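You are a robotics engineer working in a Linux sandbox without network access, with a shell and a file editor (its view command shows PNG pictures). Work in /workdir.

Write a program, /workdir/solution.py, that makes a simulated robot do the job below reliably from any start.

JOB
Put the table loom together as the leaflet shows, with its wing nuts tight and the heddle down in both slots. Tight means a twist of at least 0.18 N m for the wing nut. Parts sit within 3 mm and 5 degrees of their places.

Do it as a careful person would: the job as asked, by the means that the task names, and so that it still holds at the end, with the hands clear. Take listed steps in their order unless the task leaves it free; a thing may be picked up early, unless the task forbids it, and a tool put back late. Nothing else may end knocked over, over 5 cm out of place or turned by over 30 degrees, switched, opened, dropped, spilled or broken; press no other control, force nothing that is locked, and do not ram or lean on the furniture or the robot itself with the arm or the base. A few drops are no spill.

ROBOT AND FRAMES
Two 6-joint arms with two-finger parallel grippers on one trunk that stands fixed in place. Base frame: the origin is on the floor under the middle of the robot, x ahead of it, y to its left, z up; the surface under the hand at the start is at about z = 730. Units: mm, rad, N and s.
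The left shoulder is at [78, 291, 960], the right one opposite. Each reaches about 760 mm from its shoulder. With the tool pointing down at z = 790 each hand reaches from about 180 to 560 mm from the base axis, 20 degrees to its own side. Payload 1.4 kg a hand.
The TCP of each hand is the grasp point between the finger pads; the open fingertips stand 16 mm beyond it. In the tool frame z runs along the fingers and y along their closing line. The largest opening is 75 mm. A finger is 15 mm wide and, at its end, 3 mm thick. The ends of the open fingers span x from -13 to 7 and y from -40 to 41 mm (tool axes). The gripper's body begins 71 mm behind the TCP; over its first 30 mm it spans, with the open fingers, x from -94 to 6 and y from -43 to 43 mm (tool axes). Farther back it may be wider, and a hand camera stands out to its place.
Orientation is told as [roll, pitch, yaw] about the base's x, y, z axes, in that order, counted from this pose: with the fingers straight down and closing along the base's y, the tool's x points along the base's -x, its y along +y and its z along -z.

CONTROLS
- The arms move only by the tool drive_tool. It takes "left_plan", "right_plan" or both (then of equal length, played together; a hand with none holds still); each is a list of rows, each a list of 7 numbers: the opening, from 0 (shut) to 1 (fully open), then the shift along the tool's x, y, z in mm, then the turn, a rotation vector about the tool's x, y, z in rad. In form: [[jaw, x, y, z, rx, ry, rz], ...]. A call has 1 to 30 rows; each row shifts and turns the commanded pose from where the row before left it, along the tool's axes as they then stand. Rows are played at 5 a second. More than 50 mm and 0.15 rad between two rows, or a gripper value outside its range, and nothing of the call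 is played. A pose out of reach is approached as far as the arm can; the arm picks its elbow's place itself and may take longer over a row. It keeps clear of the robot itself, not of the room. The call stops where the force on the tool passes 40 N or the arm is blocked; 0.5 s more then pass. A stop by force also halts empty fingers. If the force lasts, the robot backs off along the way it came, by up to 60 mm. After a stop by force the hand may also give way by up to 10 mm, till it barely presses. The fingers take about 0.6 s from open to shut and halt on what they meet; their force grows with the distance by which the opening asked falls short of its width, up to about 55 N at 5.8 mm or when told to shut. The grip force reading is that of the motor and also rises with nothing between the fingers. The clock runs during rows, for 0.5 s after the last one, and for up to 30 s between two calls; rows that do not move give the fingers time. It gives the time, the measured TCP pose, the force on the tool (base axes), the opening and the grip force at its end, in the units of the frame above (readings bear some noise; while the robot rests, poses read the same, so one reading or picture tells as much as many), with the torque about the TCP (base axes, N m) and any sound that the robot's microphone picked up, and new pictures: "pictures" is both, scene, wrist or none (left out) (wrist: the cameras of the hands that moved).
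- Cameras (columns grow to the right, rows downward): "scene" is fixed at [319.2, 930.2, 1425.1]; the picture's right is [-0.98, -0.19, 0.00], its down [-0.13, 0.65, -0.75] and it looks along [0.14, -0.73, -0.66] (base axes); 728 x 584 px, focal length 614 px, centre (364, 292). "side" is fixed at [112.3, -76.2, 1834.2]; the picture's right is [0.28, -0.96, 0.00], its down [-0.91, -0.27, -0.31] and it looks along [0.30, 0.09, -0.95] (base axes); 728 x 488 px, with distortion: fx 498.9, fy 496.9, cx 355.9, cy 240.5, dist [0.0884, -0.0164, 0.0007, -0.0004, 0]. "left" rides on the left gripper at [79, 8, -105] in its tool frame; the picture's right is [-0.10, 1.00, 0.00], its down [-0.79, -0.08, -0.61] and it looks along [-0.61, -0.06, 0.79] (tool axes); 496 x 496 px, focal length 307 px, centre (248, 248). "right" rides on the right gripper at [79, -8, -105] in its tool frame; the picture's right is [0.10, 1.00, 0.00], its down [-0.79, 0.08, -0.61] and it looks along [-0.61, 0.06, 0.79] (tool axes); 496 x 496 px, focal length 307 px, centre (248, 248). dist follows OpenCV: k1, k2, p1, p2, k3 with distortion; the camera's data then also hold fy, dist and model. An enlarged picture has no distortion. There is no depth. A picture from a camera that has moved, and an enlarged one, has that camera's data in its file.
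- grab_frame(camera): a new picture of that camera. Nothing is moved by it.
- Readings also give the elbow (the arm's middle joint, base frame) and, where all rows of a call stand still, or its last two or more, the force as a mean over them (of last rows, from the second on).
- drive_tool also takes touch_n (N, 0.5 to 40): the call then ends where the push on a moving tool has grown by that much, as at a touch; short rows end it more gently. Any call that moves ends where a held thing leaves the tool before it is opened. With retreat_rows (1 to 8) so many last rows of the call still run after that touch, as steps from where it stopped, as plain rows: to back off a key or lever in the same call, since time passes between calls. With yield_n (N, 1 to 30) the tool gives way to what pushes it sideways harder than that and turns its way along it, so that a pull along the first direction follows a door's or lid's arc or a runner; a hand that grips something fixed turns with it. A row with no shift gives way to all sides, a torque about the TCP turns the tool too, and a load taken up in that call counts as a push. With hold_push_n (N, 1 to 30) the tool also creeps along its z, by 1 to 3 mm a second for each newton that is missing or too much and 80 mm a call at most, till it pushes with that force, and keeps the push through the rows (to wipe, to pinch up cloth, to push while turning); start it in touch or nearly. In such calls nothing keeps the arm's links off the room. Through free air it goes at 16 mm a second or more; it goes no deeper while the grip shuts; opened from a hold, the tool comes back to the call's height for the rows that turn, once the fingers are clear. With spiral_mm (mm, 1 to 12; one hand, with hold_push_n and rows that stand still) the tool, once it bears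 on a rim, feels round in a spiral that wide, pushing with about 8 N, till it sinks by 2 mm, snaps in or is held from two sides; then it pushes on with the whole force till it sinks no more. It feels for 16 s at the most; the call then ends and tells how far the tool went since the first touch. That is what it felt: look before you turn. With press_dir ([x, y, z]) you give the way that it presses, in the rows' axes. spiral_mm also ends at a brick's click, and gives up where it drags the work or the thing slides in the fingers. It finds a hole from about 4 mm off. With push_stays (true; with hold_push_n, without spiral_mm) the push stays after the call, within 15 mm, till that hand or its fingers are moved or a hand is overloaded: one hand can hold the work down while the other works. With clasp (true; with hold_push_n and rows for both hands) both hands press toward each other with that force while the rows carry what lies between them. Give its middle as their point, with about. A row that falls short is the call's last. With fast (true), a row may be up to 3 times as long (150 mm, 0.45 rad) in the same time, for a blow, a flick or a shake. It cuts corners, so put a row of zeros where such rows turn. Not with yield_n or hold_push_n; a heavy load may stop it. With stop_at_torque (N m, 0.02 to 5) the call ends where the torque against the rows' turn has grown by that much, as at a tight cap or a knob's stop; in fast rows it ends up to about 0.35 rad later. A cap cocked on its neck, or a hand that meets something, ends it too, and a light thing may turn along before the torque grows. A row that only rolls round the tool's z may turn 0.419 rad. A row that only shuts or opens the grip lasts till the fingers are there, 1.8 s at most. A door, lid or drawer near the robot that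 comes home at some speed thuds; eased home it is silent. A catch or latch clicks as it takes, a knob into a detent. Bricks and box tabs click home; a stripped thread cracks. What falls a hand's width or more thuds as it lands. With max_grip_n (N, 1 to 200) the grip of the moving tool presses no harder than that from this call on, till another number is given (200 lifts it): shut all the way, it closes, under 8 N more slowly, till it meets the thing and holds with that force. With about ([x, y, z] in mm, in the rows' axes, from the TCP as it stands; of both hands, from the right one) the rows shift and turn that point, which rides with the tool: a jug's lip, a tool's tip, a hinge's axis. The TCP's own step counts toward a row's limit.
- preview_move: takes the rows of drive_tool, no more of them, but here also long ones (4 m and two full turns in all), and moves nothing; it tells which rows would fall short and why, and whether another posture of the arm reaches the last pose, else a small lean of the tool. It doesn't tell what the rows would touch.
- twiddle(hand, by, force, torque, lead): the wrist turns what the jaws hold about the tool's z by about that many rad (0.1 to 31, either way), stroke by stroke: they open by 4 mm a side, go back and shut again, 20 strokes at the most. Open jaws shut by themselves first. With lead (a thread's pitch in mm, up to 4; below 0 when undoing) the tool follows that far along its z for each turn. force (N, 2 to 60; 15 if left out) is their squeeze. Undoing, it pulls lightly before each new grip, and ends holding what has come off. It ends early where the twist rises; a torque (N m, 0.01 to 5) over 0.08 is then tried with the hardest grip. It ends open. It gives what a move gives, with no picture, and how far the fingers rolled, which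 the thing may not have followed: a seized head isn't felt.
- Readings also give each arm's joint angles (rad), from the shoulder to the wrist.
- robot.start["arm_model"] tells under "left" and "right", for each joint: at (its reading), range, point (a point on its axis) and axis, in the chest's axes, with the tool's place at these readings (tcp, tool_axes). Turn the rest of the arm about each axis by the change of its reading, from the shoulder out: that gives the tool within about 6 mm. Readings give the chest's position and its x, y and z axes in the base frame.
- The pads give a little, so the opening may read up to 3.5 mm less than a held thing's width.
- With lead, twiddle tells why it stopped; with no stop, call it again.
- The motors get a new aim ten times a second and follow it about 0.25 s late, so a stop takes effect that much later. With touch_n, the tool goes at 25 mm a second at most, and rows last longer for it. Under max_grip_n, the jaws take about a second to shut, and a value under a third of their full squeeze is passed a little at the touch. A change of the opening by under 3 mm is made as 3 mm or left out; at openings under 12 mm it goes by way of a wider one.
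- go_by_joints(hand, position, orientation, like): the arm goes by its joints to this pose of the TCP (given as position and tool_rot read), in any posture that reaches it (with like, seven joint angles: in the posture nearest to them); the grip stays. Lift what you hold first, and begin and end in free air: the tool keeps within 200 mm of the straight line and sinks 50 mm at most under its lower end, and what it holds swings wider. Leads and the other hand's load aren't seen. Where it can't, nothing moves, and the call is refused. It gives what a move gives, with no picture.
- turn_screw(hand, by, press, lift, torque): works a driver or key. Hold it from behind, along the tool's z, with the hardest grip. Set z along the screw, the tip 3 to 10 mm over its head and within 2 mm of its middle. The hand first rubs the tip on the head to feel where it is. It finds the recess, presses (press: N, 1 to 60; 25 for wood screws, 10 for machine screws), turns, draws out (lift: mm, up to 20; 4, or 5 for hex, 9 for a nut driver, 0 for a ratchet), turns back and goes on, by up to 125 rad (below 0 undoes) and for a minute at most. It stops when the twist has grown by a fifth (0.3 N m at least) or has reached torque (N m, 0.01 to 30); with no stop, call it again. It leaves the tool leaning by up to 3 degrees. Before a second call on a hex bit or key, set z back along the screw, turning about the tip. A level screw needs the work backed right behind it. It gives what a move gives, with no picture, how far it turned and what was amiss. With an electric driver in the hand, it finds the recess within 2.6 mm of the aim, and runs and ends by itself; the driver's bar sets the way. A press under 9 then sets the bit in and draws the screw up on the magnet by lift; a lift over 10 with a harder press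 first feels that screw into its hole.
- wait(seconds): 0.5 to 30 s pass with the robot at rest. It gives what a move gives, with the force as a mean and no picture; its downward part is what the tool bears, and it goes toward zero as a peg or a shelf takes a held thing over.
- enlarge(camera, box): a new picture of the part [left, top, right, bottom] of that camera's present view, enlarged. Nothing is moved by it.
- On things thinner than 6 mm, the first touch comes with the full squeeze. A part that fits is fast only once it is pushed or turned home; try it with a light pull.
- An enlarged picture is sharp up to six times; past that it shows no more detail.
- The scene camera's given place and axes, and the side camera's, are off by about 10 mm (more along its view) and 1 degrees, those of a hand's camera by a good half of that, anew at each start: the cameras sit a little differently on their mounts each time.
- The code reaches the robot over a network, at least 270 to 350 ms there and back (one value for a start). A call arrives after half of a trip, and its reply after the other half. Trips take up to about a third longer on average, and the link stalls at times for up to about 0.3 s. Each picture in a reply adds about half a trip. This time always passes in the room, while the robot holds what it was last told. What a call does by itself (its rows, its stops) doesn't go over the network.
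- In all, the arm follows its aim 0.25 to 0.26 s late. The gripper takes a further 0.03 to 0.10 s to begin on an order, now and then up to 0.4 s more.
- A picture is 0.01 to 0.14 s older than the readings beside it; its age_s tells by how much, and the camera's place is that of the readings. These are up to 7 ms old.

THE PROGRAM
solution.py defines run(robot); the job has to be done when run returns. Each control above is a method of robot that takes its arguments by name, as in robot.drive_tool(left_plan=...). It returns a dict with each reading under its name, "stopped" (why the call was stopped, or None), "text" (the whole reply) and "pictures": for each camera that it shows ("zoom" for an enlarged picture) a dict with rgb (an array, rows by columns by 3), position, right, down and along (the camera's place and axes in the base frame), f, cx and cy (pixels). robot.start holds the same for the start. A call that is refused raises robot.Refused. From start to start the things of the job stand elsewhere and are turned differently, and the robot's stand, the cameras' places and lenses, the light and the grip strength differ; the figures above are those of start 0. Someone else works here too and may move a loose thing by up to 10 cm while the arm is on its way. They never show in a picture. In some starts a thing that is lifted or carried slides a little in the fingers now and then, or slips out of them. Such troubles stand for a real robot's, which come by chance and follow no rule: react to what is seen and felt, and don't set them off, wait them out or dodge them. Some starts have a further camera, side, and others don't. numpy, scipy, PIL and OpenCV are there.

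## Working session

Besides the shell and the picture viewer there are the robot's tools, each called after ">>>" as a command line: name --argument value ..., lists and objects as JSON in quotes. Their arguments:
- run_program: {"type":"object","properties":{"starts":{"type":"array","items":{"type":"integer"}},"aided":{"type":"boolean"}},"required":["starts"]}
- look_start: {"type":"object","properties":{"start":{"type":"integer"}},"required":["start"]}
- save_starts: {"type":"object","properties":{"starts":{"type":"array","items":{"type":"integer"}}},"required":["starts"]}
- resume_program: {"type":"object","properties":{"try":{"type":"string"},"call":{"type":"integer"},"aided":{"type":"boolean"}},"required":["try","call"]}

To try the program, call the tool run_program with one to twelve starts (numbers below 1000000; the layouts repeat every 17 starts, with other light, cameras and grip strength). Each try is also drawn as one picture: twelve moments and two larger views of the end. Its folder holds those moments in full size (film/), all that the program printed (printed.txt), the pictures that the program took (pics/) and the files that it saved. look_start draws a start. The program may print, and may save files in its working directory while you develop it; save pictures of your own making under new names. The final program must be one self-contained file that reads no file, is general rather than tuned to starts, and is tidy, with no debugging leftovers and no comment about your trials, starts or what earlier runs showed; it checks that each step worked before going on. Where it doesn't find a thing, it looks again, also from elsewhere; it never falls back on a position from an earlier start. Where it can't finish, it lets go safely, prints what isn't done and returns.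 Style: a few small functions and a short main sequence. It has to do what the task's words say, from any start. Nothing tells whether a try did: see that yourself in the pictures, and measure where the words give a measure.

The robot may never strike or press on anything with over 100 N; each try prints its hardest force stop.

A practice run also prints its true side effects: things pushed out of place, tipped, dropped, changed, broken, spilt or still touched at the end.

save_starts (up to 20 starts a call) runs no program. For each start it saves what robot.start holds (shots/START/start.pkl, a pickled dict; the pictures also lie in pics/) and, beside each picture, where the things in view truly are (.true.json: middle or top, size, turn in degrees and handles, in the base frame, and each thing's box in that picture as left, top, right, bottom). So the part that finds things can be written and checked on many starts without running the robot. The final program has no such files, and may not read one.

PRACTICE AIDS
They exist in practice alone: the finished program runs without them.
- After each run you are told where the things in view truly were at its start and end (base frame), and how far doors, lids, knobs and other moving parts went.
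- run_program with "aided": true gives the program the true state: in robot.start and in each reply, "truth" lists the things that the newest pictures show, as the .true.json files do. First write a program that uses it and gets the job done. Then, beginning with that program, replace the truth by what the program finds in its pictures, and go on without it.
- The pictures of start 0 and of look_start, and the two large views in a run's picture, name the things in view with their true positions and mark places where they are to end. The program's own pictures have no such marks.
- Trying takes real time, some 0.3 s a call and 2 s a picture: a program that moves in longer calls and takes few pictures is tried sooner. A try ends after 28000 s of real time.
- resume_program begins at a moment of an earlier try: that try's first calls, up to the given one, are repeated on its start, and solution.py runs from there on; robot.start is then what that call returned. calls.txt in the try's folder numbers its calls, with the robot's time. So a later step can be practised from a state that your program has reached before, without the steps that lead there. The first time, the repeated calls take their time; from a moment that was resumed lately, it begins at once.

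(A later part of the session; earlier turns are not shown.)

>>> run_program --starts '[1,3,4,5,7,8,9,11,12,14,15,16]' --aided true

```text
start 1: the program ran to its end; ended at 1961 s after 778 calls; force stops 4, the hardest at 40 N; side effects: tl nut4 on the floor; picture: runs/034_start1/film.png
truly, at the start (base frame, mm): loom bed middle [339.0, 69.0, 770.0], turned -16.0 degrees; frame riser middle [411.0, -158.0, 737.0], turned -62.0 degrees; frame riser middle [359.0, -117.0, 737.0], turned -27.0 degrees; frame riser middle [298.0, -141.0, 737.0], turned -138.0 degrees; frame riser middle [306.0, -360.0, 737.0], turned -72.0 degrees; side rail middle [332.0, 377.0, 746.0], turned 84.0 degrees; side rail middle [366.0, 479.0, 746.0], turned 66.0 degrees; warp beam middle [347.0, 267.0, 741.0], turned 1.0 degrees; warp beam middle [385.0, 316.0, 741.0], turned 3.0 degrees; heddle block middle [313.0, -254.0, 751.0], turned -61.0 degrees; heddle block middle [572.0, -3.0, 751.0], turned -26.0 degrees; rigid heddle middle [557.0, 154.0, 772.0], turned -79.0 degrees; wound shuttle middle [560.0, -278.0, 739.0], turned -91.0 degrees; wing nut middle [516.0, -131.0, 739.0], turned -16.0 degrees; wing nut middle [502.0, -311.0, 739.0], turned -76.0 degrees; wing nut middle [378.0, -410.0, 739.0], turned 122.0 degrees
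truly, at the end (base frame, mm): loom bed middle [321.0, 41.0, 770.0], turned -3.0 degrees; frame riser middle [212.0, -38.0, 757.0], turned -46.0 degrees; frame riser middle [431.0, 120.0, 757.0], turned 137.0 degrees; frame riser middle [222.0, 132.0, 757.0], turned 147.0 degrees; frame riser middle [421.0, -50.0, 757.0], turned -100.0 degrees; side rail middle [426.0, 35.0, 780.0], turned -3.0 degrees; side rail middle [216.0, 47.0, 780.0], turned 177.0 degrees; warp beam middle [327.0, 126.0, 793.0], turned -3.0 degrees; warp beam middle [317.0, -44.0, 793.0], turned -3.0 degrees; heddle block middle [313.0, -254.0, 751.0], turned -61.0 degrees; heddle block middle [572.0, -3.0, 751.0], turned -26.0 degrees; rigid heddle middle [557.0, 154.0, 772.0], turned -79.0 degrees; wound shuttle middle [319.0, 2.0, 759.0], turned -4.0 degrees; wing nut middle [433.0, -41.0, 811.0], turned 41.0 degrees; wing nut middle [212.0, -38.0, 807.0], turned 140.0 degrees; wing nut middle [373.0, -5.0, 6.0], turned -16.0 degrees
Looking again: the nut is not on its bolt.
Looking again: the nut is not on its bolt.
Looking again: the arm was stopped on its way.
Looking again: the arm was stopped on its way.
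Looking again: the nut is not on its bolt.
Looking again: the arm was stopped on its way.
Looking again: the arm was stopped on its way.
Not done: 3 x nut, 2 x block, 1 x heddle

start 3: the program ran to its end; ended at 1008 s after 333 calls; force stops 0; side effects: none; picture: runs/034_start3/film.png
truly, at the start (base frame, mm): loom bed middle [388.0, 97.0, 770.0], turned -99.0 degrees; frame riser middle [449.0, -236.0, 737.0], turned -68.0 degrees; frame riser middle [517.0, -111.0, 737.0], turned 152.0 degrees; frame riser middle [303.0, -335.0, 737.0], turned -118.0 degrees; frame riser middle [282.0, -224.0, 737.0], turned 70.0 degrees; side rail middle [419.0, 514.0, 746.0], turned 78.0 degrees; side rail middle [379.0, 411.0, 746.0], turned -109.0 degrees; warp beam middle [443.0, 281.0, 741.0], turned 179.0 degrees; warp beam middle [562.0, 325.0, 741.0], turned 0.0 degrees; heddle block middle [648.0, 155.0, 751.0], turned 169.0 degrees; heddle block middle [265.0, -105.0, 751.0], turned 8.0 degrees; rigid heddle middle [584.0, 77.0, 772.0], turned -84.0 degrees; wound shuttle middle [611.0, -165.0, 739.0], turned 1.0 degrees; wing nut middle [316.0, -103.0, 739.0], turned 60.0 degrees; wing nut middle [552.0, -318.0, 739.0], turned 12.0 degrees; wing nut middle [354.0, -251.0, 739.0], turned 176.0 degrees
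truly, at the end (base frame, mm): loom bed middle [388.0, 97.0, 770.0], turned -99.0 degrees; frame riser middle [374.0, -299.0, 737.0], turned -74.0 degrees; frame riser middle [517.0, -111.0, 737.0], turned 152.0 degrees; frame riser middle [354.0, -523.0, 753.0], turned -117.0 degrees; frame riser middle [282.0, -224.0, 737.0], turned 70.0 degrees; side rail middle [419.0, 514.0, 746.0], turned 78.0 degrees; side rail middle [379.0, 411.0, 746.0], turned -109.0 degrees; warp beam middle [443.0, 281.0, 741.0], turned 179.0 degrees; warp beam middle [562.0, 325.0, 741.0], turned 0.0 degrees; heddle block middle [648.0, 155.0, 751.0], turned 169.0 degrees; heddle block middle [265.0, -105.0, 751.0], turned 8.0 degrees; rigid heddle middle [584.0, 77.0, 772.0], turned -84.0 degrees; wound shuttle middle [350.0, 104.0, 759.0], turned 81.0 degrees; wing nut middle [316.0, -103.0, 739.0], turned 60.0 degrees; wing nut middle [552.0, -318.0, 739.0], turned 12.0 degrees; wing nut middle [354.0, -251.0, 739.0], turned 176.0 degrees
Looking again: the riser does not go on.
Looking again: the riser is not where it was.
Looking again: the arm was stopped on its way.
Looking again: the arm was stopped on its way.
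Looking again: the riser is not where it was.
Looking again: the riser is not where it was.
Looking again: the arm was stopped on its way.
Not done: 4 x riser, 2 x rail, 2 x beam, 4 x nut, 2 x block, 1 x heddle

start 4: the simulator could not run this start; take another

start 5: the simulator could not run this start; take another

start 7: the program ran to its end; ended at 1267 s after 400 calls; force stops 0; side effects: none; picture: runs/034_start7/film.png
truly, at the start (base frame, mm): loom bed middle [386.0, 69.0, 770.0], turned -92.0 degrees; frame riser middle [233.0, -81.0, 737.0], turned 20.0 degrees; frame riser middle [241.0, -342.0, 737.0], turned 165.0 degrees; frame riser middle [345.0, -237.0, 737.0], turned -68.0 degrees; frame riser middle [456.0, -203.0, 737.0], turned -109.0 degrees; side rail middle [399.0, 327.0, 746.0], turned 81.0 degrees; side rail middle [379.0, 262.0, 746.0], turned -95.0 degrees; warp beam middle [385.0, 478.0, 741.0], turned -169.0 degrees; warp beam middle [562.0, 331.0, 741.0], turned -82.0 degrees; heddle block middle [379.0, -125.0, 751.0], turned -103.0 degrees; heddle block middle [519.0, -189.0, 751.0], turned -172.0 degrees; rigid heddle middle [543.0, 63.0, 772.0], turned -89.0 degrees; wound shuttle middle [490.0, -324.0, 739.0], turned -130.0 degrees; wing nut middle [612.0, -72.0, 739.0], turned 139.0 degrees; wing nut middle [281.0, -209.0, 739.0], turned -47.0 degrees; wing nut middle [596.0, -183.0, 739.0], turned 62.0 degrees
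truly, at the end (base frame, mm): loom bed middle [386.0, 69.0, 770.0], turned -92.0 degrees; frame riser middle [304.0, 177.0, 757.0], turned 29.0 degrees; frame riser middle [298.0, -33.0, 757.0], turned -25.0 degrees; frame riser middle [468.0, -38.0, 757.0], turned 175.0 degrees; side rail middle [383.0, -35.0, 780.0], turned 88.0 degrees; side rail middle [389.0, 174.0, 780.0], turned -92.0 degrees; warp beam middle [385.0, 478.0, 741.0], turned -169.0 degrees; warp beam middle [562.0, 331.0, 741.0], turned -82.0 degrees; heddle block middle [379.0, -125.0, 751.0], turned -103.0 degrees; heddle block middle [519.0, -189.0, 751.0], turned -172.0 degrees; rigid heddle middle [548.0, 63.0, 772.0], turned -89.0 degrees; wound shuttle middle [346.0, 71.0, 759.0], turned -92.0 degrees; wing nut middle [612.0, -72.0, 739.0], turned 139.0 degrees; wing nut middle [281.0, -209.0, 739.0], turned -47.0 degrees; wing nut middle [596.0, -183.0, 739.0], turned 62.0 degrees; wing nut middle [458.0, -100.0, 739.0], turned 125.0 degrees
Looking again: the rail is not in its place.
Looking again: the rail is not where it was.
Looking again: the arm was stopped on its way.
Looking again: the arm was stopped on its way.
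Looking again: the rail is out of reach.
Looking again: the rail is out of reach.
Looking again: the arm was stopped on its way.
Not done: 1 x rail, 2 x beam, 4 x nut, 2 x block, 1 x heddle

start 8: the program ran to its end; ended at 2582 s after 948 calls; force stops 0; side effects: none; picture: runs/034_start8/film.png
truly, at the start (base frame, mm): loom bed middle [346.0, 69.0, 770.0], turned -83.0 degrees; frame riser middle [338.0, -194.0, 737.0], turned -126.0 degrees; frame riser middle [614.0, -227.0, 737.0], turned 21.0 degrees; frame riser middle [246.0, -337.0, 737.0], turned -163.0 degrees; frame riser middle [291.0, -373.0, 737.0], turned -18.0 degrees; side rail middle [477.0, 388.0, 746.0], turned -79.0 degrees; side rail middle [468.0, 488.0, 746.0], turned -69.0 degrees; warp beam middle [321.0, 260.0, 741.0], turned -3.0 degrees; warp beam middle [360.0, 320.0, 741.0], turned -2.0 degrees; heddle block middle [697.0, -129.0, 751.0], turned 39.0 degrees; heddle block middle [400.0, -393.0, 751.0], turned -26.0 degrees; rigid heddle middle [539.0, 127.0, 772.0], turned -76.0 degrees; wound shuttle middle [397.0, -113.0, 739.0], turned -6.0 degrees; wing nut middle [562.0, -168.0, 739.0], turned -170.0 degrees; wing nut middle [518.0, -92.0, 739.0], turned 152.0 degrees; wing nut middle [263.0, -145.0, 739.0], turned -102.0 degrees
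truly, at the end (base frame, mm): loom bed middle [346.0, 69.0, 770.0], turned -83.0 degrees; frame riser middle [444.0, -24.0, 757.0], turned 175.0 degrees; frame riser middle [418.0, 184.0, 757.0], turned 76.0 degrees; frame riser middle [250.0, 163.0, 757.0], turned -156.0 degrees; frame riser middle [275.0, -46.0, 757.0], turned -10.0 degrees; side rail middle [359.0, -35.0, 780.0], turned -83.0 degrees; side rail middle [333.0, 174.0, 780.0], turned -83.0 degrees; warp beam middle [262.0, 59.0, 793.0], turned -83.0 degrees; warp beam middle [431.0, 80.0, 793.0], turned -83.0 degrees; heddle block middle [697.0, -129.0, 751.0], turned 39.0 degrees; heddle block middle [400.0, -393.0, 751.0], turned -26.0 degrees; rigid heddle middle [539.0, 127.0, 772.0], turned -76.0 degrees; wound shuttle middle [308.0, 64.0, 759.0], turned 97.0 degrees; wing nut middle [249.0, 163.0, 813.0], turned -151.0 degrees; wing nut middle [372.0, -518.0, 739.0], turned 179.0 degrees; wing nut middle [443.0, -25.0, 807.0], turned -114.0 degrees
Looking again: the beam does not go on.
Looking again: the nut is not on its bolt.
Looking again: the bed is not where it was.
Looking again: the arm was stopped on its way.
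Looking again: the nut does not go on.
Looking again: the nut does not go on.
Looking again: the nut does not go on.
Not done: 2 x nut, 2 x block, 1 x heddle

start 9: the program did not end by itself; ended at 123 s after 51 calls; force stops 0; side effects: none; picture: runs/034_start9/film.png
truly, at the start (base frame, mm): loom bed middle [453.0, 116.0, 770.0], turned 108.0 degrees; frame riser middle [387.0, -123.0, 737.0], turned -178.0 degrees; frame riser middle [723.0, -122.0, 737.0], turned -105.0 degrees; frame riser middle [422.0, -313.0, 737.0], turned -93.0 degrees; frame riser middle [463.0, -203.0, 737.0], turned 38.0 degrees; side rail middle [476.0, 440.0, 746.0], turned -86.0 degrees; side rail middle [474.0, 520.0, 746.0], turned -78.0 degrees; warp beam middle [479.0, 332.0, 741.0], turned 0.0 degrees; warp beam middle [553.0, 391.0, 741.0], turned 0.0 degrees; heddle block middle [372.0, -177.0, 751.0], turned 13.0 degrees; heddle block middle [536.0, -133.0, 751.0], turned -5.0 degrees; rigid heddle middle [673.0, 199.0, 772.0], turned -74.0 degrees; wound shuttle middle [638.0, -32.0, 739.0], turned 91.0 degrees; wing nut middle [503.0, -194.0, 739.0], turned 91.0 degrees; wing nut middle [478.0, -346.0, 739.0], turned 43.0 degrees; wing nut middle [478.0, -102.0, 739.0], turned -134.0 degrees
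truly, at the end (base frame, mm): loom bed middle [453.0, 116.0, 770.0], turned 108.0 degrees; frame riser middle [387.0, -123.0, 737.0], turned -178.0 degrees; frame riser middle [723.0, -122.0, 737.0], turned -105.0 degrees; frame riser middle [422.0, -313.0, 737.0], turned -93.0 degrees; frame riser middle [463.0, -203.0, 737.0], turned 38.0 degrees; side rail middle [476.0, 440.0, 746.0], turned -86.0 degrees; side rail middle [474.0, 520.0, 746.0], turned -78.0 degrees; warp beam middle [479.0, 332.0, 741.0], turned 0.0 degrees; warp beam middle [553.0, 391.0, 741.0], turned 0.0 degrees; heddle block middle [372.0, -177.0, 751.0], turned 13.0 degrees; heddle block middle [536.0, -133.0, 751.0], turned -5.0 degrees; rigid heddle middle [673.0, 199.0, 772.0], turned -74.0 degrees; wound shuttle middle [638.0, -32.0, 739.0], turned 91.0 degrees; wing nut middle [503.0, -194.0, 739.0], turned 91.0 degrees; wing nut middle [478.0, -346.0, 739.0], turned 43.0 degrees; wing nut middle [478.0, -102.0, 739.0], turned -134.0 degrees

start 11: the program ran to its end; ended at 1748 s after 616 calls; force stops 0; side effects: none; picture: runs/034_start11/film.png
truly, at the start (base frame, mm): loom bed middle [453.0, -14.0, 770.0], turned 87.0 degrees; frame riser middle [476.0, -215.0, 737.0], turned -10.0 degrees; frame riser middle [445.0, -287.0, 737.0], turned 101.0 degrees; frame riser middle [345.0, -224.0, 737.0], turned 104.0 degrees; frame riser middle [363.0, -425.0, 737.0], turned 11.0 degrees; side rail middle [408.0, 297.0, 746.0], turned -82.0 degrees; side rail middle [640.0, 315.0, 746.0], turned -92.0 degrees; warp beam middle [475.0, 155.0, 741.0], turned -2.0 degrees; warp beam middle [472.0, 219.0, 741.0], turned -4.0 degrees; heddle block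 middle [604.0, -97.0, 751.0], turned 5.0 degrees; heddle block middle [451.0, -357.0, 751.0], turned -171.0 degrees; rigid heddle middle [659.0, 39.0, 772.0], turned -94.0 degrees; wound shuttle middle [642.0, -253.0, 739.0], turned -164.0 degrees; wing nut middle [301.0, -305.0, 739.0], turned 19.0 degrees; wing nut middle [394.0, -226.0, 739.0], turned 91.0 degrees; wing nut middle [386.0, -274.0, 739.0], turned -90.0 degrees
truly, at the end (base frame, mm): loom bed middle [453.0, -14.0, 770.0], turned 87.0 degrees; frame riser middle [362.0, -115.0, 757.0], turned 8.0 degrees; frame riser middle [532.0, -124.0, 757.0], turned 13.0 degrees; frame riser middle [545.0, 85.0, 757.0], turned 151.0 degrees; frame riser middle [375.0, 96.0, 757.0], turned 48.0 degrees; side rail middle [448.0, -119.0, 780.0], turned -93.0 degrees; side rail middle [460.0, 91.0, 780.0], turned -93.0 degrees; warp beam middle [335.0, -582.0, 741.0], turned -113.0 degrees; warp beam middle [369.0, -10.0, 793.0], turned -93.0 degrees; heddle block middle [604.0, -97.0, 751.0], turned 5.0 degrees; heddle block middle [451.0, -357.0, 751.0], turned -171.0 degrees; rigid heddle middle [659.0, 39.0, 772.0], turned -94.0 degrees; wound shuttle middle [492.0, -16.0, 759.0], turned -93.0 degrees; wing nut middle [301.0, -305.0, 739.0], turned 19.0 degrees; wing nut middle [394.0, -226.0, 739.0], turned 91.0 degrees; wing nut middle [386.0, -274.0, 739.0], turned -90.0 degrees
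Looking again: the rail is not where it was.
Looking again: the beam does not go on.
Looking again: the arm was stopped on its way.
Looking again: the beam does not go on.
Looking again: the beam is not in the hand.
Looking again: the beam is not in the hand.
Looking again: the beam is not in the hand.
Not done: 1 x beam, 4 x nut, 2 x block, 1 x heddle

start 12: the program ran to its end; ended at 3005 s after 1044 calls; force stops 0; side effects: none; picture: runs/034_start12/film.png
truly, at the start (base frame, mm): loom bed middle [471.0, 119.0, 770.0], turned -94.0 degrees; frame riser middle [624.0, 21.0, 737.0], turned 176.0 degrees; frame riser middle [457.0, -151.0, 737.0], turned -48.0 degrees; frame riser middle [428.0, -265.0, 737.0], turned 53.0 degrees; frame riser middle [502.0, -228.0, 737.0], turned 70.0 degrees; side rail middle [511.0, 482.0, 746.0], turned -108.0 degrees; side rail middle [524.0, 565.0, 746.0], turned -97.0 degrees; warp beam middle [474.0, 326.0, 741.0], turned -2.0 degrees; warp beam middle [465.0, 380.0, 741.0], turned -3.0 degrees; heddle block middle [567.0, -135.0, 751.0], turned -25.0 degrees; heddle block middle [354.0, -66.0, 751.0], turned 174.0 degrees; rigid heddle middle [648.0, 208.0, 772.0], turned -88.0 degrees; wound shuttle middle [647.0, -200.0, 739.0], turned 74.0 degrees; wing nut middle [553.0, -48.0, 739.0], turned 174.0 degrees; wing nut middle [386.0, -133.0, 739.0], turned 3.0 degrees; wing nut middle [403.0, -61.0, 739.0], turned -109.0 degrees
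truly, at the end (base frame, mm): loom bed middle [470.0, 130.0, 770.0], turned -98.0 degrees; frame riser middle [400.0, 245.0, 757.0], turned -161.0 degrees; frame riser middle [568.0, 223.0, 757.0], turned -5.0 degrees; frame riser middle [372.0, 38.0, 757.0], turned 147.0 degrees; frame riser middle [540.0, 15.0, 757.0], turned 108.0 degrees; side rail middle [484.0, 234.0, 780.0], turned -97.0 degrees; side rail middle [456.0, 26.0, 780.0], turned -98.0 degrees; warp beam middle [385.0, 142.0, 793.0], turned -97.0 degrees; warp beam middle [554.0, 120.0, 793.0], turned 82.0 degrees; heddle block middle [567.0, -135.0, 751.0], turned -25.0 degrees; heddle block middle [354.0, -66.0, 751.0], turned 174.0 degrees; rigid heddle middle [648.0, 208.0, 772.0], turned -88.0 degrees; wound shuttle middle [431.0, 135.0, 759.0], turned -98.0 degrees; wing nut middle [568.0, 223.0, 809.0], turned 109.0 degrees; wing nut middle [514.0, 191.0, 759.0], turned 43.0 degrees; wing nut middle [399.0, 246.0, 807.0], turned -60.0 degrees
Looking again: the rail does not go on.
Looking again: the rail does not go on.
Looking again: the rail does not go on.
Looking again: the rail does not go on.
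Looking again: the nut is not on its bolt.
Looking again: the nut is not on its bolt.
Looking again: a nut is not found.
Not done: 2 x nut, 2 x block, 1 x heddle

start 14: the program ran to its end; ended at 1721 s after 613 calls; force stops 0; side effects: none; picture: runs/034_start14/film.png
truly, at the start (base frame, mm): loom bed middle [470.0, 25.0, 770.0], turned -90.0 degrees; frame riser middle [561.0, -145.0, 737.0], turned -157.0 degrees; frame riser middle [420.0, -362.0, 737.0], turned 169.0 degrees; frame riser middle [324.0, -314.0, 737.0], turned -89.0 degrees; frame riser middle [459.0, -159.0, 737.0], turned 127.0 degrees; side rail middle [500.0, 328.0, 746.0], turned -93.0 degrees; side rail middle [484.0, 385.0, 746.0], turned -92.0 degrees; warp beam middle [502.0, 453.0, 741.0], turned 179.0 degrees; warp beam middle [553.0, 246.0, 741.0], turned -6.0 degrees; heddle block middle [394.0, -441.0, 751.0], turned -163.0 degrees; heddle block middle [449.0, -248.0, 751.0], turned -132.0 degrees; rigid heddle middle [653.0, 46.0, 772.0], turned -83.0 degrees; wound shuttle middle [591.0, -227.0, 739.0], turned -163.0 degrees; wing nut middle [321.0, 43.0, 739.0], turned -155.0 degrees; wing nut middle [717.0, -155.0, 739.0], turned -51.0 degrees; wing nut middle [365.0, -248.0, 739.0], turned -93.0 degrees
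truly, at the end (base frame, mm): loom bed middle [460.0, 18.0, 770.0], turned -95.0 degrees; frame riser middle [384.0, 130.0, 757.0], turned -157.0 degrees; frame riser middle [366.0, -79.0, 757.0], turned -153.0 degrees; frame riser middle [458.0, -105.0, 757.0], turned 176.0 degrees; frame riser middle [536.0, -94.0, 757.0], turned -87.0 degrees; side rail middle [500.0, 328.0, 746.0], turned -93.0 degrees; side rail middle [484.0, 385.0, 746.0], turned -92.0 degrees; warp beam middle [502.0, 453.0, 741.0], turned 179.0 degrees; warp beam middle [553.0, 246.0, 741.0], turned -6.0 degrees; heddle block middle [394.0, -441.0, 751.0], turned -163.0 degrees; heddle block middle [449.0, -248.0, 751.0], turned -132.0 degrees; rigid heddle middle [653.0, 46.0, 772.0], turned -83.0 degrees; wound shuttle middle [420.0, 21.0, 759.0], turned -95.0 degrees; wing nut middle [321.0, 43.0, 739.0], turned -155.0 degrees; wing nut middle [717.0, -155.0, 739.0], turned -51.0 degrees; wing nut middle [365.0, -248.0, 739.0], turned -93.0 degrees
Looking again: the shuttle is not where it was.
Looking again: the riser does not go on.
Looking again: the bed is not where it was.
Looking again: the riser does not go on.
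Looking again: a riser is not found.
Looking again: a riser is not found.
Looking again: a riser is not found.
Not done: 1 x riser, 2 x rail, 2 x beam, 4 x nut, 2 x block, 1 x heddle

start 15: the program crashed; ended at 900 s after 303 calls; force stops 2, the hardest at 40 N; side effects: none; picture: runs/034_start15/film.png
truly, at the start (base frame, mm): loom bed middle [370.0, 89.0, 770.0], turned -90.0 degrees; frame riser middle [273.0, -96.0, 737.0], turned -165.0 degrees; frame riser middle [347.0, -183.0, 737.0], turned -114.0 degrees; frame riser middle [438.0, -367.0, 737.0], turned 69.0 degrees; frame riser middle [411.0, -207.0, 737.0], turned 169.0 degrees; side rail middle [352.0, 393.0, 746.0], turned -88.0 degrees; side rail middle [313.0, 493.0, 746.0], turned -91.0 degrees; warp beam middle [361.0, 267.0, 741.0], turned 0.0 degrees; warp beam middle [337.0, 330.0, 741.0], turned -7.0 degrees; heddle block middle [275.0, -285.0, 751.0], turned -36.0 degrees; heddle block middle [222.0, -25.0, 751.0], turned 24.0 degrees; rigid heddle middle [536.0, 145.0, 772.0], turned -80.0 degrees; wound shuttle middle [542.0, -187.0, 739.0], turned -55.0 degrees; wing nut middle [302.0, -401.0, 739.0], turned -78.0 degrees; wing nut middle [417.0, -144.0, 739.0], turned -72.0 degrees; wing nut middle [366.0, -125.0, 739.0], turned -117.0 degrees
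truly, at the end (base frame, mm): loom bed middle [370.0, 89.0, 770.0], turned -90.0 degrees; frame riser middle [273.0, -96.0, 737.0], turned -165.0 degrees; frame riser middle [347.0, -183.0, 737.0], turned -114.0 degrees; frame riser middle [438.0, -367.0, 737.0], turned 69.0 degrees; frame riser middle [411.0, -207.0, 737.0], turned 169.0 degrees; side rail middle [352.0, 393.0, 746.0], turned -88.0 degrees; side rail middle [313.0, 493.0, 746.0], turned -91.0 degrees; warp beam middle [361.0, 267.0, 741.0], turned 0.0 degrees; warp beam middle [337.0, 330.0, 741.0], turned -7.0 degrees; heddle block middle [275.0, -285.0, 751.0], turned -36.0 degrees; heddle block middle [222.0, -25.0, 751.0], turned 24.0 degrees; rigid heddle middle [536.0, 145.0, 772.0], turned -80.0 degrees; wound shuttle middle [523.0, -203.0, 739.0], turned -35.0 degrees; wing nut middle [302.0, -401.0, 739.0], turned -78.0 degrees; wing nut middle [417.0, -144.0, 739.0], turned -72.0 degrees; wing nut middle [366.0, -125.0, 739.0], turned -117.0 degrees
tion.py", line 1539, in run
    bench.explore(attempt)
    ~~~~~~~~~~~~~^^^^^^^^^
  File "solution.py", line 905, in explore
    self.park(arm)
    ~~~~~~~~~^^^^^
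  File "solution.py", line 824, in park
    self.travel(arm, tool_pose((200, 430 * side, 1000), 0.6 * side))
    ~~~~~~~~~~~^^^^^^^^^^^^^^^^^^^^^^^^^^^^^^^^^^^^^^^^^^^^^^^^^^^^^
  File "solution.py", line 843, in travel
    raise Trouble("the arm was stopped on its way")
<run_path>.Trouble: the arm was stopped on its way

During handling of the above exception, another exception occurred:

Traceback (most recent call last):
  File "solution.py", line 525, in drive
    self.read(self.robot.drive_tool(**{self.side + "_plan": rows}, **options))
              ~~~~~~~~~~~~~~~~~~~~~^^^^^^^^^^^^^^^^^^^^^^^^^^^^^^^^^^^^^^^^^^
  File "solution.py", line 1576, in g
    out=f(**k); s.n+=1
Refused: row 10 steps farther than a row can; nothing moved

The above exception was the direct cause of the following exception:

Traceback (most recent call last):
  File "solution.py", line 1546, in run
    release(bench)
    ~~~~~~~^^^^^^^
  File "solution.py", line 1525, in release
    let_go(bench, arm, arm.gap + 15)
    ~~~~~~^^^^^^^^^^^^^^^^^^^^^^^^^^
  File "solution.py", line 1219, in let_go
    arm.move(reachable(arm, raised(arm.pose(), 45)), step=8)
    ~~~~~~~~^^^^^^^^^^^^^^^^^^^^^^^^^^^^^^^^^^^^^^^^^^^^^^^^
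  File "solution.py", line 541, in move
    return self.follow(self.straight(self.pose(self.goal), X, step), **options)
           ~~~~~~~~~~~^^^^^^^^^^^^^^^^^^^^^^^^^^^^^^^^^^^^^^^^^^^^^^^^^^^^^^^^^
  File "solution.py", line 521, in follow
    return all(self.drive(rows[i:i + 30], **options) for i in range(0, len(rows), 30))
  File "solution.py", line 521, in <genexpr>
    return all(self.drive(rows[i:i + 30], **options) for i in range(0, len(rows), 30))
               ~~~~~~~~~~^^^^^^^^^^^^^^^^^^^^^^^^^^^
  File "solution.py", line 528, in drive
    raise Trouble(f"a move was refused ({refusal})") from refusal
<run_path>.Trouble: a move was refused (row 10 steps farther than a row can; nothing moved)

start 16: the program ran to its end; ended at 2841 s after 985 calls; force stops 1, the hardest at 40 N; side effects: none; picture: runs/034_start16/film.png
truly, at the start (base frame, mm): loom bed middle [345.0, 61.0, 770.0], turned 1.0 degrees; frame riser middle [537.0, -98.0, 737.0], turned -137.0 degrees; frame riser middle [263.0, -406.0, 737.0], turned 17.0 degrees; frame riser middle [205.0, -284.0, 737.0], turned 55.0 degrees; frame riser middle [400.0, -135.0, 737.0], turned -148.0 degrees; side rail middle [300.0, 329.0, 746.0], turned 94.0 degrees; side rail middle [523.0, 414.0, 746.0], turned -76.0 degrees; warp beam middle [353.0, 228.0, 741.0], turned -2.0 degrees; warp beam middle [370.0, 277.0, 741.0], turned 1.0 degrees; heddle block middle [611.0, 87.0, 751.0], turned -159.0 degrees; heddle block middle [218.0, -167.0, 751.0], turned -129.0 degrees; rigid heddle middle [534.0, 73.0, 772.0], turned -96.0 degrees; wound shuttle middle [538.0, -321.0, 739.0], turned -60.0 degrees; wing nut middle [429.0, -218.0, 739.0], turned -7.0 degrees; wing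 nut middle [360.0, -316.0, 739.0], turned 177.0 degrees; wing nut middle [382.0, -365.0, 739.0], turned 134.0 degrees
truly, at the end (base frame, mm): loom bed middle [350.0, 68.0, 770.0], turned -1.0 degrees; frame riser middle [453.0, -19.0, 757.0], turned -111.0 degrees; frame riser middle [244.0, -16.0, 757.0], turned -6.0 degrees; frame riser middle [246.0, 155.0, 757.0], turned 11.0 degrees; frame riser middle [456.0, 151.0, 757.0], turned -86.0 degrees; side rail middle [245.0, 70.0, 780.0], turned 179.0 degrees; side rail middle [455.0, 66.0, 780.0], turned 179.0 degrees; warp beam middle [351.0, 153.0, 793.0], turned -1.0 degrees; warp beam middle [348.0, -17.0, 793.0], turned -1.0 degrees; heddle block middle [455.0, 67.0, 803.0], turned 178.0 degrees; heddle block middle [245.0, 70.0, 803.0], turned 179.0 degrees; rigid heddle middle [573.0, 66.0, 751.0], turned -102.0 degrees; wound shuttle middle [348.0, 29.0, 759.0], turned -1.0 degrees; wing nut middle [456.0, 151.0, 807.0], turned -15.0 degrees; wing nut middle [246.0, 155.0, 807.0], turned 99.0 degrees; wing nut middle [453.0, -19.0, 807.0], turned 63.0 degrees
Looking again: the hand does not get at the heddle.
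Looking again: the heddle does not go on.
Looking again: the arm was stopped on its way.
Looking again: the arm was stopped on its way.
Looking again: the arm was stopped on its way.
Looking again: the arm was stopped on its way.
Looking again: the arm was stopped on its way.
Not done: 1 x heddle
```

```bash
cd /workdir; for s in 1 3 7 8 9 11 12 14 15 16; do echo "== $s"; grep -h "HALT\|TROUBLE" runs/034_start$s/notes.txt | cut -c1-220 | head -14; done; ls runs/034_start9; tail -3 runs/034_start9/notes.txt; cat runs/034_start9/printed.txt | tail
```

```text
== 1
HALT stopped in row 9 (right hand): the force on the tool changed by as much as was asked; the commanded pose now lies on the row's line, as far along as the tool got []
HALT stopped in row 9 (right hand): the force on the tool changed by as much as was asked; the commanded pose now lies on the row's line, as far along as the tool got []
HALT stopped in row 5 (left hand): the force on the tool changed by as much as was asked; the commanded pose now lies on the row's line, as far along as the tool got []
HALT stopped in row 9 (left hand): the force on the tool changed by as much as was asked; the commanded pose now lies on the row's line, as far along as the tool got []
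HALT stopped in row 5 (left hand): the force on the tool changed by as much as was asked; the commanded pose now lies on the row's line, as far along as the tool got []
HALT stopped in row 5 (left hand): the force on the tool changed by as much as was asked; the commanded pose now lies on the row's line, as far along as the tool got []
HALT stopped in row 3 (right hand): the held thing left the tool; the commanded pose is now the measured one []
HALT stopped in row 3 (right hand): the force on the tool passed its limit at 40 N (the readings are from after the stop); the commanded pose is now the measured one []
HALT stopped in row 3 (right hand): the held thing left the tool; the commanded pose is now the measured one []
HALT stopped in row 3 (right hand): the held thing left the tool; the commanded pose is now the measured one []
HALT stopped in row 3 (right hand): the held thing left the tool; the commanded pose is now the measured one []
HALT stopped in row 3 (right hand): the held thing left the tool; the commanded pose is now the measured one []
TROUBLE the nut is not on its bolt call 461 bed[330, 53, 770] -8/0; riser[214, -16, 757] -51/0; riser[445, 122, 757] 132/0; riser[238, 152, 757] 142/0; riser[421, -47, 757] -105/0; rail[433, 38, 780] -8/0; rail[226, 68, 
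TROUBLE the nut is not on its bolt call 523 bed[330, 53, 770] -8/0; riser[214, -16, 757] -51/0; riser[445, 122, 757] 132/0; riser[238, 152, 757] 142/0; riser[421, -47, 757] -105/0; rail[433, 38, 780] -8/0; rail[226, 68, 
== 3
TROUBLE the riser does not go on call 144 bed[388, 97, 770] -99/0; riser[449, -236, 737] -68/0; riser[517, -111, 737] 152/0; riser[288, 13, 816] -60/0; riser[282, -224, 737] 70/0; rail[419, 514, 746] 78/0; rail[379, 411,
TROUBLE the riser is not where it was call 189 bed[388, 97, 770] -99/0; riser[449, -236, 737] -68/0; riser[517, -111, 737] 152/0; riser[354, -523, 753] -117/0; riser[282, -224, 737] 70/0; rail[419, 514, 746] 78/0; rail[3
HALT None ["right hand out of reach, approached as far as the arm can: row 27 (row 27: the arm would meet the robot's body; short by 8.0 mm and 0.017 rad)"]
TROUBLE the arm was stopped on its way call 212 bed[388, 97, 770] -99/0; riser[449, -236, 737] -68/0; riser[517, -111, 737] 152/0; riser[354, -523, 753] -117/0; riser[282, -224, 737] 70/0; rail[419, 514, 746] 78/0; rail[
HALT None ["right hand out of reach, approached as far as the arm can: row 1 (row 1: the arm would meet the robot's body; short by 6.0 mm and 0.017 rad)"]
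TROUBLE the arm was stopped on its way call 220 bed[388, 97, 770] -99/0; riser[449, -236, 737] -68/0; riser[517, -111, 737] 152/0; riser[354, -523, 753] -117/0; riser[282, -224, 737] 70/0; rail[419, 514, 746] 78/0; rail[
TROUBLE the riser is not where it was call 260 bed[388, 97, 770] -99/0; riser[449, -236, 737] -68/0; riser[517, -111, 737] 152/0; riser[354, -523, 753] -117/0; riser[282, -224, 737] 70/0; rail[419, 514, 746] 78/0; rail[3
TROUBLE the riser is not where it was call 298 bed[388, 97, 770] -99/0; riser[374, -299, 737] -74/0; riser[517, -111, 737] 152/0; riser[354, -523, 753] -117/0; riser[282, -224, 737] 70/0; rail[419, 514, 746] 78/0; rail[3
HALT None ["right hand out of reach, approached as far as the arm can: row 29 (row 29: the arm would meet the robot's body; short by 5.0 mm and 0.017 rad)"]
TROUBLE the arm was stopped on its way call 321 bed[388, 97, 770] -99/0; riser[374, -299, 737] -74/0; riser[517, -111, 737] 152/0; riser[354, -523, 753] -117/0; riser[282, -224, 737] 70/0; rail[419, 514, 746] 78/0; rail[
HALT None ["right hand out of reach, approached as far as the arm can: row 1 (row 1: the arm would meet the robot's body; short by 9.0 mm and 0.035 rad)"]
HALT None ["right hand out of reach, approached as far as the arm can: row 25 (row 25: the arm would meet the robot's body; short by 7.0 mm and 0.017 rad)"]
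== 7
HALT stopped in row 7 (right hand): the force on the tool changed by as much as was asked; the commanded pose now lies on the row's line, as far along as the tool got []
HALT stopped in row 9 (left hand): the force on the tool changed by as much as was asked; the commanded pose now lies on the row's line, as far along as the tool got []
TROUBLE the rail is not in its place call 230 bed[386, 69, 770] -92/0; riser[475, 172, 757] 43/0; riser[304, 177, 757] 29/0; riser[298, -33, 757] -25/0; riser[468, -38, 757] 175/0; rail[383, -35, 780] 88/0; rail[389, 174
TROUBLE the rail is not where it was call 272 bed[386, 69, 770] -92/0; riser[475, 172, 757] 43/0; riser[304, 177, 757] 29/0; riser[298, -33, 757] -25/0; riser[468, -38, 757] 175/0; rail[383, -35, 780] 88/0; rail[389, 174
HALT None ["right hand out of reach, approached as far as the arm can: row 28 (row 28: the arm would meet the robot's body; short by 6.0 mm and 0.017 rad)"]
TROUBLE the arm was stopped on its way call 295 bed[386, 69, 770] -92/0; riser[475, 172, 757] 43/0; riser[304, 177, 757] 29/0; riser[298, -33, 757] -25/0; riser[468, -38, 757] 175/0; rail[383, -35, 780] 88/0; rail[389, 1
HALT None ["right hand out of reach, approached as far as the arm can: row 5 (row 5: the arm would meet the robot's body; short by 5.0 mm and 0.017 rad)"]
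TROUBLE the arm was stopped on its way call 303 bed[386, 69, 770] -92/0; riser[475, 172, 757] 43/0; riser[304, 177, 757] 29/0; riser[298, -33, 757] -25/0; riser[468, -38, 757] 175/0; rail[383, -35, 780] 88/0; rail[389, 1
TROUBLE the rail is out of reach call 350 bed[386, 69, 770] -92/0; riser[475, 172, 757] 43/0; riser[304, 177, 757] 29/0; riser[298, -33, 757] -25/0; riser[468, -38, 757] 175/0; rail[383, -35, 780] 88/0; rail[389, 174, 78
TROUBLE the rail is out of reach call 382 bed[386, 69, 770] -92/0; riser[475, 172, 757] 43/0; riser[304, 177, 757] 29/0; riser[298, -33, 757] -25/0; riser[468, -38, 757] 175/0; rail[383, -35, 780] 88/0; rail[389, 174, 78
HALT None ["right hand out of reach, approached as far as the arm can: row 9 (row 9: the arm would meet the robot's body; short by 4.0 mm and 0.017 rad)"]
TROUBLE the arm was stopped on its way call 389 bed[386, 69, 770] -92/0; riser[475, 172, 757] 43/0; riser[304, 177, 757] 29/0; riser[298, -33, 757] -25/0; riser[468, -38, 757] 175/0; rail[383, -35, 780] 88/0; rail[389, 1
== 8
HALT stopped in row 10 (right hand): the force on the tool changed by as much as was asked; the commanded pose now lies on the row's line, as far along as the tool got []
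TROUBLE the beam does not go on call 301 bed[346, 69, 770] -83/0; riser[444, -24, 757] 175/0; riser[418, 184, 757] 77/0; riser[249, 162, 757] -156/0; riser[275, -46, 757] -10/0; rail[359, -35, 780] -83/0; rail[333, 173, 
HALT stopped in row 11 (right hand): the held thing left the tool; the commanded pose is now the measured one []
TROUBLE the nut is not on its bolt call 563 bed[346, 69, 770] -83/0; riser[444, -25, 757] 175/0; riser[418, 184, 757] 77/0; riser[249, 162, 757] -156/0; riser[275, -46, 757] -10/0; rail[359, -36, 780] -83/0; rail[333, 17
TROUBLE the bed is not where it was call 595 bed[346, 69, 770] -83/0; riser[444, -25, 757] 175/0; riser[418, 184, 757] 77/0; riser[249, 162, 757] -156/0; riser[275, -46, 757] -10/0; rail[359, -36, 780] -83/0; rail[333, 1
HALT None ["right hand out of reach, approached as far as the arm can: row 2 (row 2: the arm would meet the robot's body; short by 7.0 mm and 0.035 rad)"]
TROUBLE the arm was stopped on its way call 602 bed[346, 69, 770] -83/0; riser[444, -25, 757] 175/0; riser[418, 184, 757] 77/0; riser[249, 162, 757] -156/0; riser[275, -46, 757] -10/0; rail[359, -36, 780] -83/0; rail[333
TROUBLE the nut does not go on call 705 bed[346, 69, 770] -83/0; riser[444, -25, 757] 175/0; riser[418, 184, 757] 76/0; riser[249, 162, 757] -156/0; riser[275, -46, 757] -10/0; rail[359, -36, 780] -83/0; rail[333, 173, 7
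TROUBLE the nut does not go on call 817 bed[346, 69, 770] -83/0; riser[444, -25, 757] 175/0; riser[418, 184, 757] 76/0; riser[249, 163, 757] -156/0; riser[275, -46, 757] -10/0; rail[359, -36, 780] -83/0; rail[333, 173, 7
TROUBLE the nut does not go on call 930 bed[346, 69, 770] -83/0; riser[444, -24, 757] 175/0; riser[418, 184, 757] 76/0; riser[250, 163, 757] -156/0; riser[275, -46, 757] -10/0; rail[359, -35, 780] -83/0; rail[333, 174, 7
== 9
== 11
TROUBLE the rail is not where it was call 218 bed[453, -14, 770] 87/0; riser[362, -115, 757] 8/0; riser[532, -125, 757] 13/0; riser[545, 85, 757] 151/0; riser[375, 96, 757] 48/0; rail[408, 297, 746] -82/0; rail[460, 90, 
TROUBLE the beam does not go on call 364 bed[453, -14, 770] 87/0; riser[362, -115, 757] 8/0; riser[532, -125, 757] 13/0; riser[545, 85, 757] 151/0; riser[375, 96, 757] 48/0; rail[447, -119, 780] -93/0; rail[460, 91, 780]
HALT None ["right hand out of reach, approached as far as the arm can: row 28 (row 28: the arm would meet the robot's body; short by 5.0 mm and 0.017 rad)"]
TROUBLE the arm was stopped on its way call 396 bed[453, -14, 770] 87/0; riser[362, -115, 757] 8/0; riser[532, -124, 757] 13/0; riser[545, 85, 757] 151/0; riser[375, 96, 757] 48/0; rail[447, -119, 780] -93/0; rail[460, 9
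TROUBLE the beam does not go on call 480 bed[453, -14, 770] 87/0; riser[362, -115, 757] 8/0; riser[532, -124, 757] 13/0; riser[545, 85, 757] 151/0; riser[375, 96, 757] 48/0; rail[448, -119, 780] -93/0; rail[460, 91, 780]
TROUBLE the beam is not in the hand call 529 bed[453, -14, 770] 87/0; riser[362, -115, 757] 8/0; riser[532, -124, 757] 13/0; riser[545, 85, 757] 151/0; riser[375, 96, 757] 48/0; rail[448, -119, 780] -93/0; rail[460, 91, 
TROUBLE the beam is not in the hand call 569 bed[453, -14, 770] 87/0; riser[362, -115, 757] 8/0; riser[532, -124, 757] 13/0; riser[545, 85, 757] 151/0; riser[375, 96, 757] 48/0; rail[448, -119, 780] -93/0; rail[460, 91, 
TROUBLE the beam is not in the hand call 609 bed[453, -14, 770] 87/0; riser[362, -115, 757] 8/0; riser[532, -124, 757] 13/0; riser[545, 85, 757] 151/0; riser[375, 96, 757] 48/0; rail[448, -119, 780] -93/0; rail[460, 91, 
== 12
HALT stopped in row 15 (left hand): the force on the tool changed by as much as was asked; the commanded pose now lies on the row's line, as far along as the tool got []
HALT stopped in row 10 (left hand): the force on the tool changed by as much as was asked; the commanded pose now lies on the row's line, as far along as the tool got []
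HALT stopped in row 7 (left hand): the force on the tool changed by as much as was asked; the commanded pose now lies on the row's line, as far along as the tool got []
TROUBLE the rail does not go on call 325 bed[468, 129, 770] -98/0; riser[398, 244, 757] -161/0; riser[567, 222, 757] -5/0; riser[370, 37, 757] 147/0; riser[539, 14, 757] 108/0; rail[482, 233, 780] -97/0; rail[457, 26, 82
TROUBLE the rail does not go on call 412 bed[468, 129, 770] -98/0; riser[398, 244, 757] -161/0; riser[567, 222, 757] -5/0; riser[370, 37, 757] 147/0; riser[539, 14, 757] 108/0; rail[482, 233, 780] -97/0; rail[456, 28, 82
TROUBLE the rail does not go on call 500 bed[468, 129, 770] -98/0; riser[398, 244, 757] -161/0; riser[567, 222, 757] -5/0; riser[370, 37, 757] 147/0; riser[539, 14, 757] 108/0; rail[482, 233, 780] -97/0; rail[457, 27, 82
TROUBLE the rail does not go on call 588 bed[468, 129, 770] -98/0; riser[398, 244, 757] -161/0; riser[567, 222, 757] -5/0; riser[370, 37, 757] 147/0; riser[539, 14, 757] 108/0; rail[482, 233, 780] -97/0; rail[458, 27, 82
HALT stopped in row 11 (left hand): the force on the tool changed by as much as was asked; the commanded pose now lies on the row's line, as far along as the tool got []
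HALT stopped in row 18 (left hand): the held thing left the tool; the commanded pose is now the measured one []
HALT stopped in row 14 (left hand): the held thing left the tool; the commanded pose is now the measured one []
TROUBLE the nut is not on its bolt call 902 bed[469, 130, 770] -97/0; riser[399, 245, 757] -161/0; riser[567, 223, 757] -5/0; riser[371, 37, 757] 147/0; riser[540, 15, 757] 108/0; rail[482, 234, 780] -97/0; rail[455, 26,
TROUBLE the nut is not on its bolt call 1002 bed[470, 130, 770] -98/0; riser[400, 245, 757] -161/0; riser[568, 223, 757] -5/0; riser[372, 38, 757] 147/0; riser[540, 15, 757] 108/0; rail[483, 234, 780] -97/0; rail[456, 26
TROUBLE a nut is not found call 1034 bed[470, 130, 770] -98/0; riser[400, 245, 757] -161/0; riser[568, 223, 757] -5/0; riser[372, 38, 757] 147/0; riser[540, 15, 757] 108/0; rail[484, 234, 780] -97/0; rail[456, 26, 780] -
== 14
TROUBLE the shuttle is not where it was call 60 bed[470, 25, 770] -90/0; riser[561, -145, 737] -157/0; riser[420, -362, 737] 169/0; riser[324, -314, 737] -89/0; riser[459, -159, 737] 127/0; rail[500, 328, 746] -93/0; rai
HALT None ['right hand out of reach, approached as far as the arm can: row 1 (row 1: joint 4 at its end (1 is at the shoulder); short by 5.0 mm and 0.035 rad)']
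HALT None ['right hand out of reach, approached as far as the arm can: row 5 (row 5: joint 4 at its end (1 is at the shoulder); short by 12.0 mm and 0.017 rad)']
HALT None ['right hand out of reach, approached as far as the arm can: row 4 (row 4: joint 4 at its end (1 is at the shoulder); short by 13.0 mm and 0.017 rad)']
HALT None ['right hand out of reach, approached as far as the arm can: row 3 (row 3: joint 4 at its end (1 is at the shoulder); short by 9.0 mm and 0.017 rad)']
HALT None ['right hand out of reach, approached as far as the arm can: row 4 (row 4: joint 4 at its end (1 is at the shoulder); short by 11.0 mm and 0.017 rad)']
TROUBLE the riser does not go on call 241 bed[470, 25, 770] -90/0; riser[561, -145, 737] -157/0; riser[384, -80, 757] -148/0; riser[516, -94, 759] -179/9; riser[459, -159, 737] 127/0; rail[500, 328, 746] -93/0; rail[484,
HALT None ['right hand out of reach, approached as far as the arm can: row 3 (row 3: joint 4 at its end (1 is at the shoulder); short by 10.0 mm and 0.0 rad)']
HALT None ["right hand out of reach, approached as far as the arm can: row 1 (row 1: the arm can't take that pose from this posture; short by 0.0 mm and 0.07 rad)"]
TROUBLE the bed is not where it was call 311 bed[461, 19, 770] -94/0; riser[561, -145, 737] -157/0; riser[368, -79, 757] -153/0; riser[460, -104, 757] 177/0; riser[556, -81, 805] 40/0; rail[500, 328, 746] -93/0; rail[484
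HALT None ["right hand out of reach, approached as far as the arm can: row 1 (row 1: the arm can't take that pose from this posture; short by 0.0 mm and 0.07 rad)"]
TROUBLE the riser does not go on call 463 bed[460, 18, 770] -95/0; riser[386, 131, 816] -155/1; riser[366, -79, 757] -153/0; riser[458, -105, 757] 176/0; riser[536, -94, 757] -87/0; rail[500, 328, 746] -93/0; rail[484, 3
HALT stopped in row 11 (right hand): the force on the tool changed by as much as was asked; the commanded pose now lies on the row's line, as far along as the tool got []
TROUBLE a riser is not found call 533 bed[460, 18, 770] -95/0; riser[384, 130, 757] -157/0; riser[366, -79, 757] -153/0; riser[458, -105, 757] 176/0; riser[536, -94, 757] -87/0; rail[500, 328, 746] -93/0; rail[484, 385, 
== 15
TROUBLE the bed is not found call 53 bed[370, 89, 770] -90/0; riser[273, -96, 737] -165/0; riser[347, -183, 737] -114/0; riser[438, -367, 737] 69/0; riser[411, -207, 737] 169/0; rail[352, 393, 746] -88/0; rail[313, 493, 
TROUBLE the bed is not found call 107 bed[370, 89, 770] -90/0; riser[273, -96, 737] -165/0; riser[347, -183, 737] -114/0; riser[438, -367, 737] 69/0; riser[411, -207, 737] 169/0; rail[352, 393, 746] -88/0; rail[313, 493,
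TROUBLE the bed is not found call 162 bed[370, 89, 770] -90/0; riser[273, -96, 737] -165/0; riser[347, -183, 737] -114/0; riser[438, -367, 737] 69/0; riser[411, -207, 737] 169/0; rail[352, 393, 746] -88/0; rail[313, 493,
TROUBLE the bed is not found call 217 bed[370, 89, 770] -90/0; riser[273, -96, 737] -165/0; riser[347, -183, 737] -114/0; riser[438, -367, 737] 69/0; riser[411, -207, 737] 169/0; rail[352, 393, 746] -88/0; rail[313, 493,
HALT stopped in row 19 (right hand): the force on the tool passed its limit at 40 N (the readings are from after the stop); the commanded pose is now the measured one []
TROUBLE the shuttle is not where it was call 285 bed[370, 89, 770] -90/0; riser[273, -96, 737] -165/0; riser[347, -183, 737] -114/0; riser[438, -367, 737] 69/0; riser[411, -207, 737] 169/0; rail[352, 393, 746] -88/0; rai
HALT stopped in row 8 (right hand): the arm was blocked; the commanded pose is now the measured one []
HALT stopped in row 30 (right hand): the force on the tool passed its limit at 40 N (the readings are from after the stop); the commanded pose is now the measured one []
TROUBLE the arm was stopped on its way call 290 bed[370, 89, 770] -90/0; riser[273, -96, 737] -165/0; riser[347, -183, 737] -114/0; riser[438, -367, 737] 69/0; riser[411, -207, 737] 169/0; rail[352, 393, 746] -88/0; rail
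HALT None ["right hand out of reach, approached as far as the arm can: row 10 (row 10: the arm would meet the robot's body; short by 5.0 mm and 0.017 rad)"]
TROUBLE the arm was stopped on its way call 300 bed[370, 89, 770] -90/0; riser[273, -96, 737] -165/0; riser[347, -183, 737] -114/0; riser[438, -367, 737] 69/0; riser[411, -207, 737] 169/0; rail[352, 393, 746] -88/0; rail
== 16
HALT stopped in row 6 (left hand): the force on the tool changed by as much as was asked; the commanded pose now lies on the row's line, as far along as the tool got []
HALT stopped in row 8 (right hand): the force on the tool changed by as much as was asked; the commanded pose now lies on the row's line, as far along as the tool got []
HALT stopped in row 9 (right hand): the force on the tool changed by as much as was asked; the commanded pose now lies on the row's line, as far along as the tool got []
HALT stopped in row 7 (right hand): the force on the tool changed by as much as was asked; the commanded pose now lies on the row's line, as far along as the tool got []
HALT stopped in row 7 (left hand): the force on the tool changed by as much as was asked; the commanded pose now lies on the row's line, as far along as the tool got []
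HALT stopped in row 18 (left hand): the held thing left the tool; the commanded pose is now the measured one []
HALT stopped in row 18 (left hand): the held thing left the tool; the commanded pose is now the measured one []
HALT stopped in row 3 (left hand): the held thing left the tool; the commanded pose is now the measured one []
HALT stopped in row 3 (left hand): the held thing left the tool; the commanded pose is now the measured one []
HALT stopped in row 3 (left hand): the held thing left the tool; the commanded pose is now the measured one []
HALT stopped in row 17 (left hand): the held thing left the tool; the commanded pose is now the measured one []
TROUBLE the hand does not get at the heddle call 807 bed[342, 69, 770] 0/0; riser[446, -17, 757] -111/0; riser[237, -16, 757] -5/0; riser[238, 155, 757] 11/0; riser[448, 154, 757] -85/0; rail[237, 70, 780] 179/0; rail[44
TROUBLE the heddle does not go on call 889 bed[349, 68, 770] -1/0; riser[453, -19, 757] -111/0; riser[243, -16, 757] -5/0; riser[245, 155, 757] 11/0; riser[456, 152, 757] -86/0; rail[244, 70, 780] 179/0; rail[454, 67, 78
HALT None ["right hand out of reach, approached as far as the arm can: row 26 (row 26: the arm would meet the robot's body; short by 5.0 mm and 0.017 rad)"]
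calls.txt
film
film.png
pics
printed.txt
replies.txt
solution.pygrep: runs/034_start9/notes.txt: No such file or directory
tail: cannot open 'runs/034_start9/notes.txt' for reading: No such file or directory
```

```bash
cd /workdir; grep -l spiral dev/*.py tmp/src_v*/*.py runs/*/solution.py 2>/dev/null | head; free -m; cat /sys/fs/cgroup/memory.max /sys/fs/cgroup/memory.peak /sys/fs/cgroup/memory.events 2>/dev/null; nproc; tail -5 runs/034_start9/calls.txt; cat runs/034_start9/printed.txt; df -h /workdir | tail -1; du -sh runs
```

```text
dev/m6.py
runs/019_start7/solution.py
               total        used        free      shared  buff/cache   available
Mem:            3984         342        3531          13         343        3642
Swap:              0           0           0
2
47 115.2 s grab_frame
48 118.6 s drive_tool
49 118.9 s grab_frame
50 122.1 s drive_tool
51 122.5 s grab_frame
/dev/vda        252G  4.0G   78G   5% /
2.4G	runs
```

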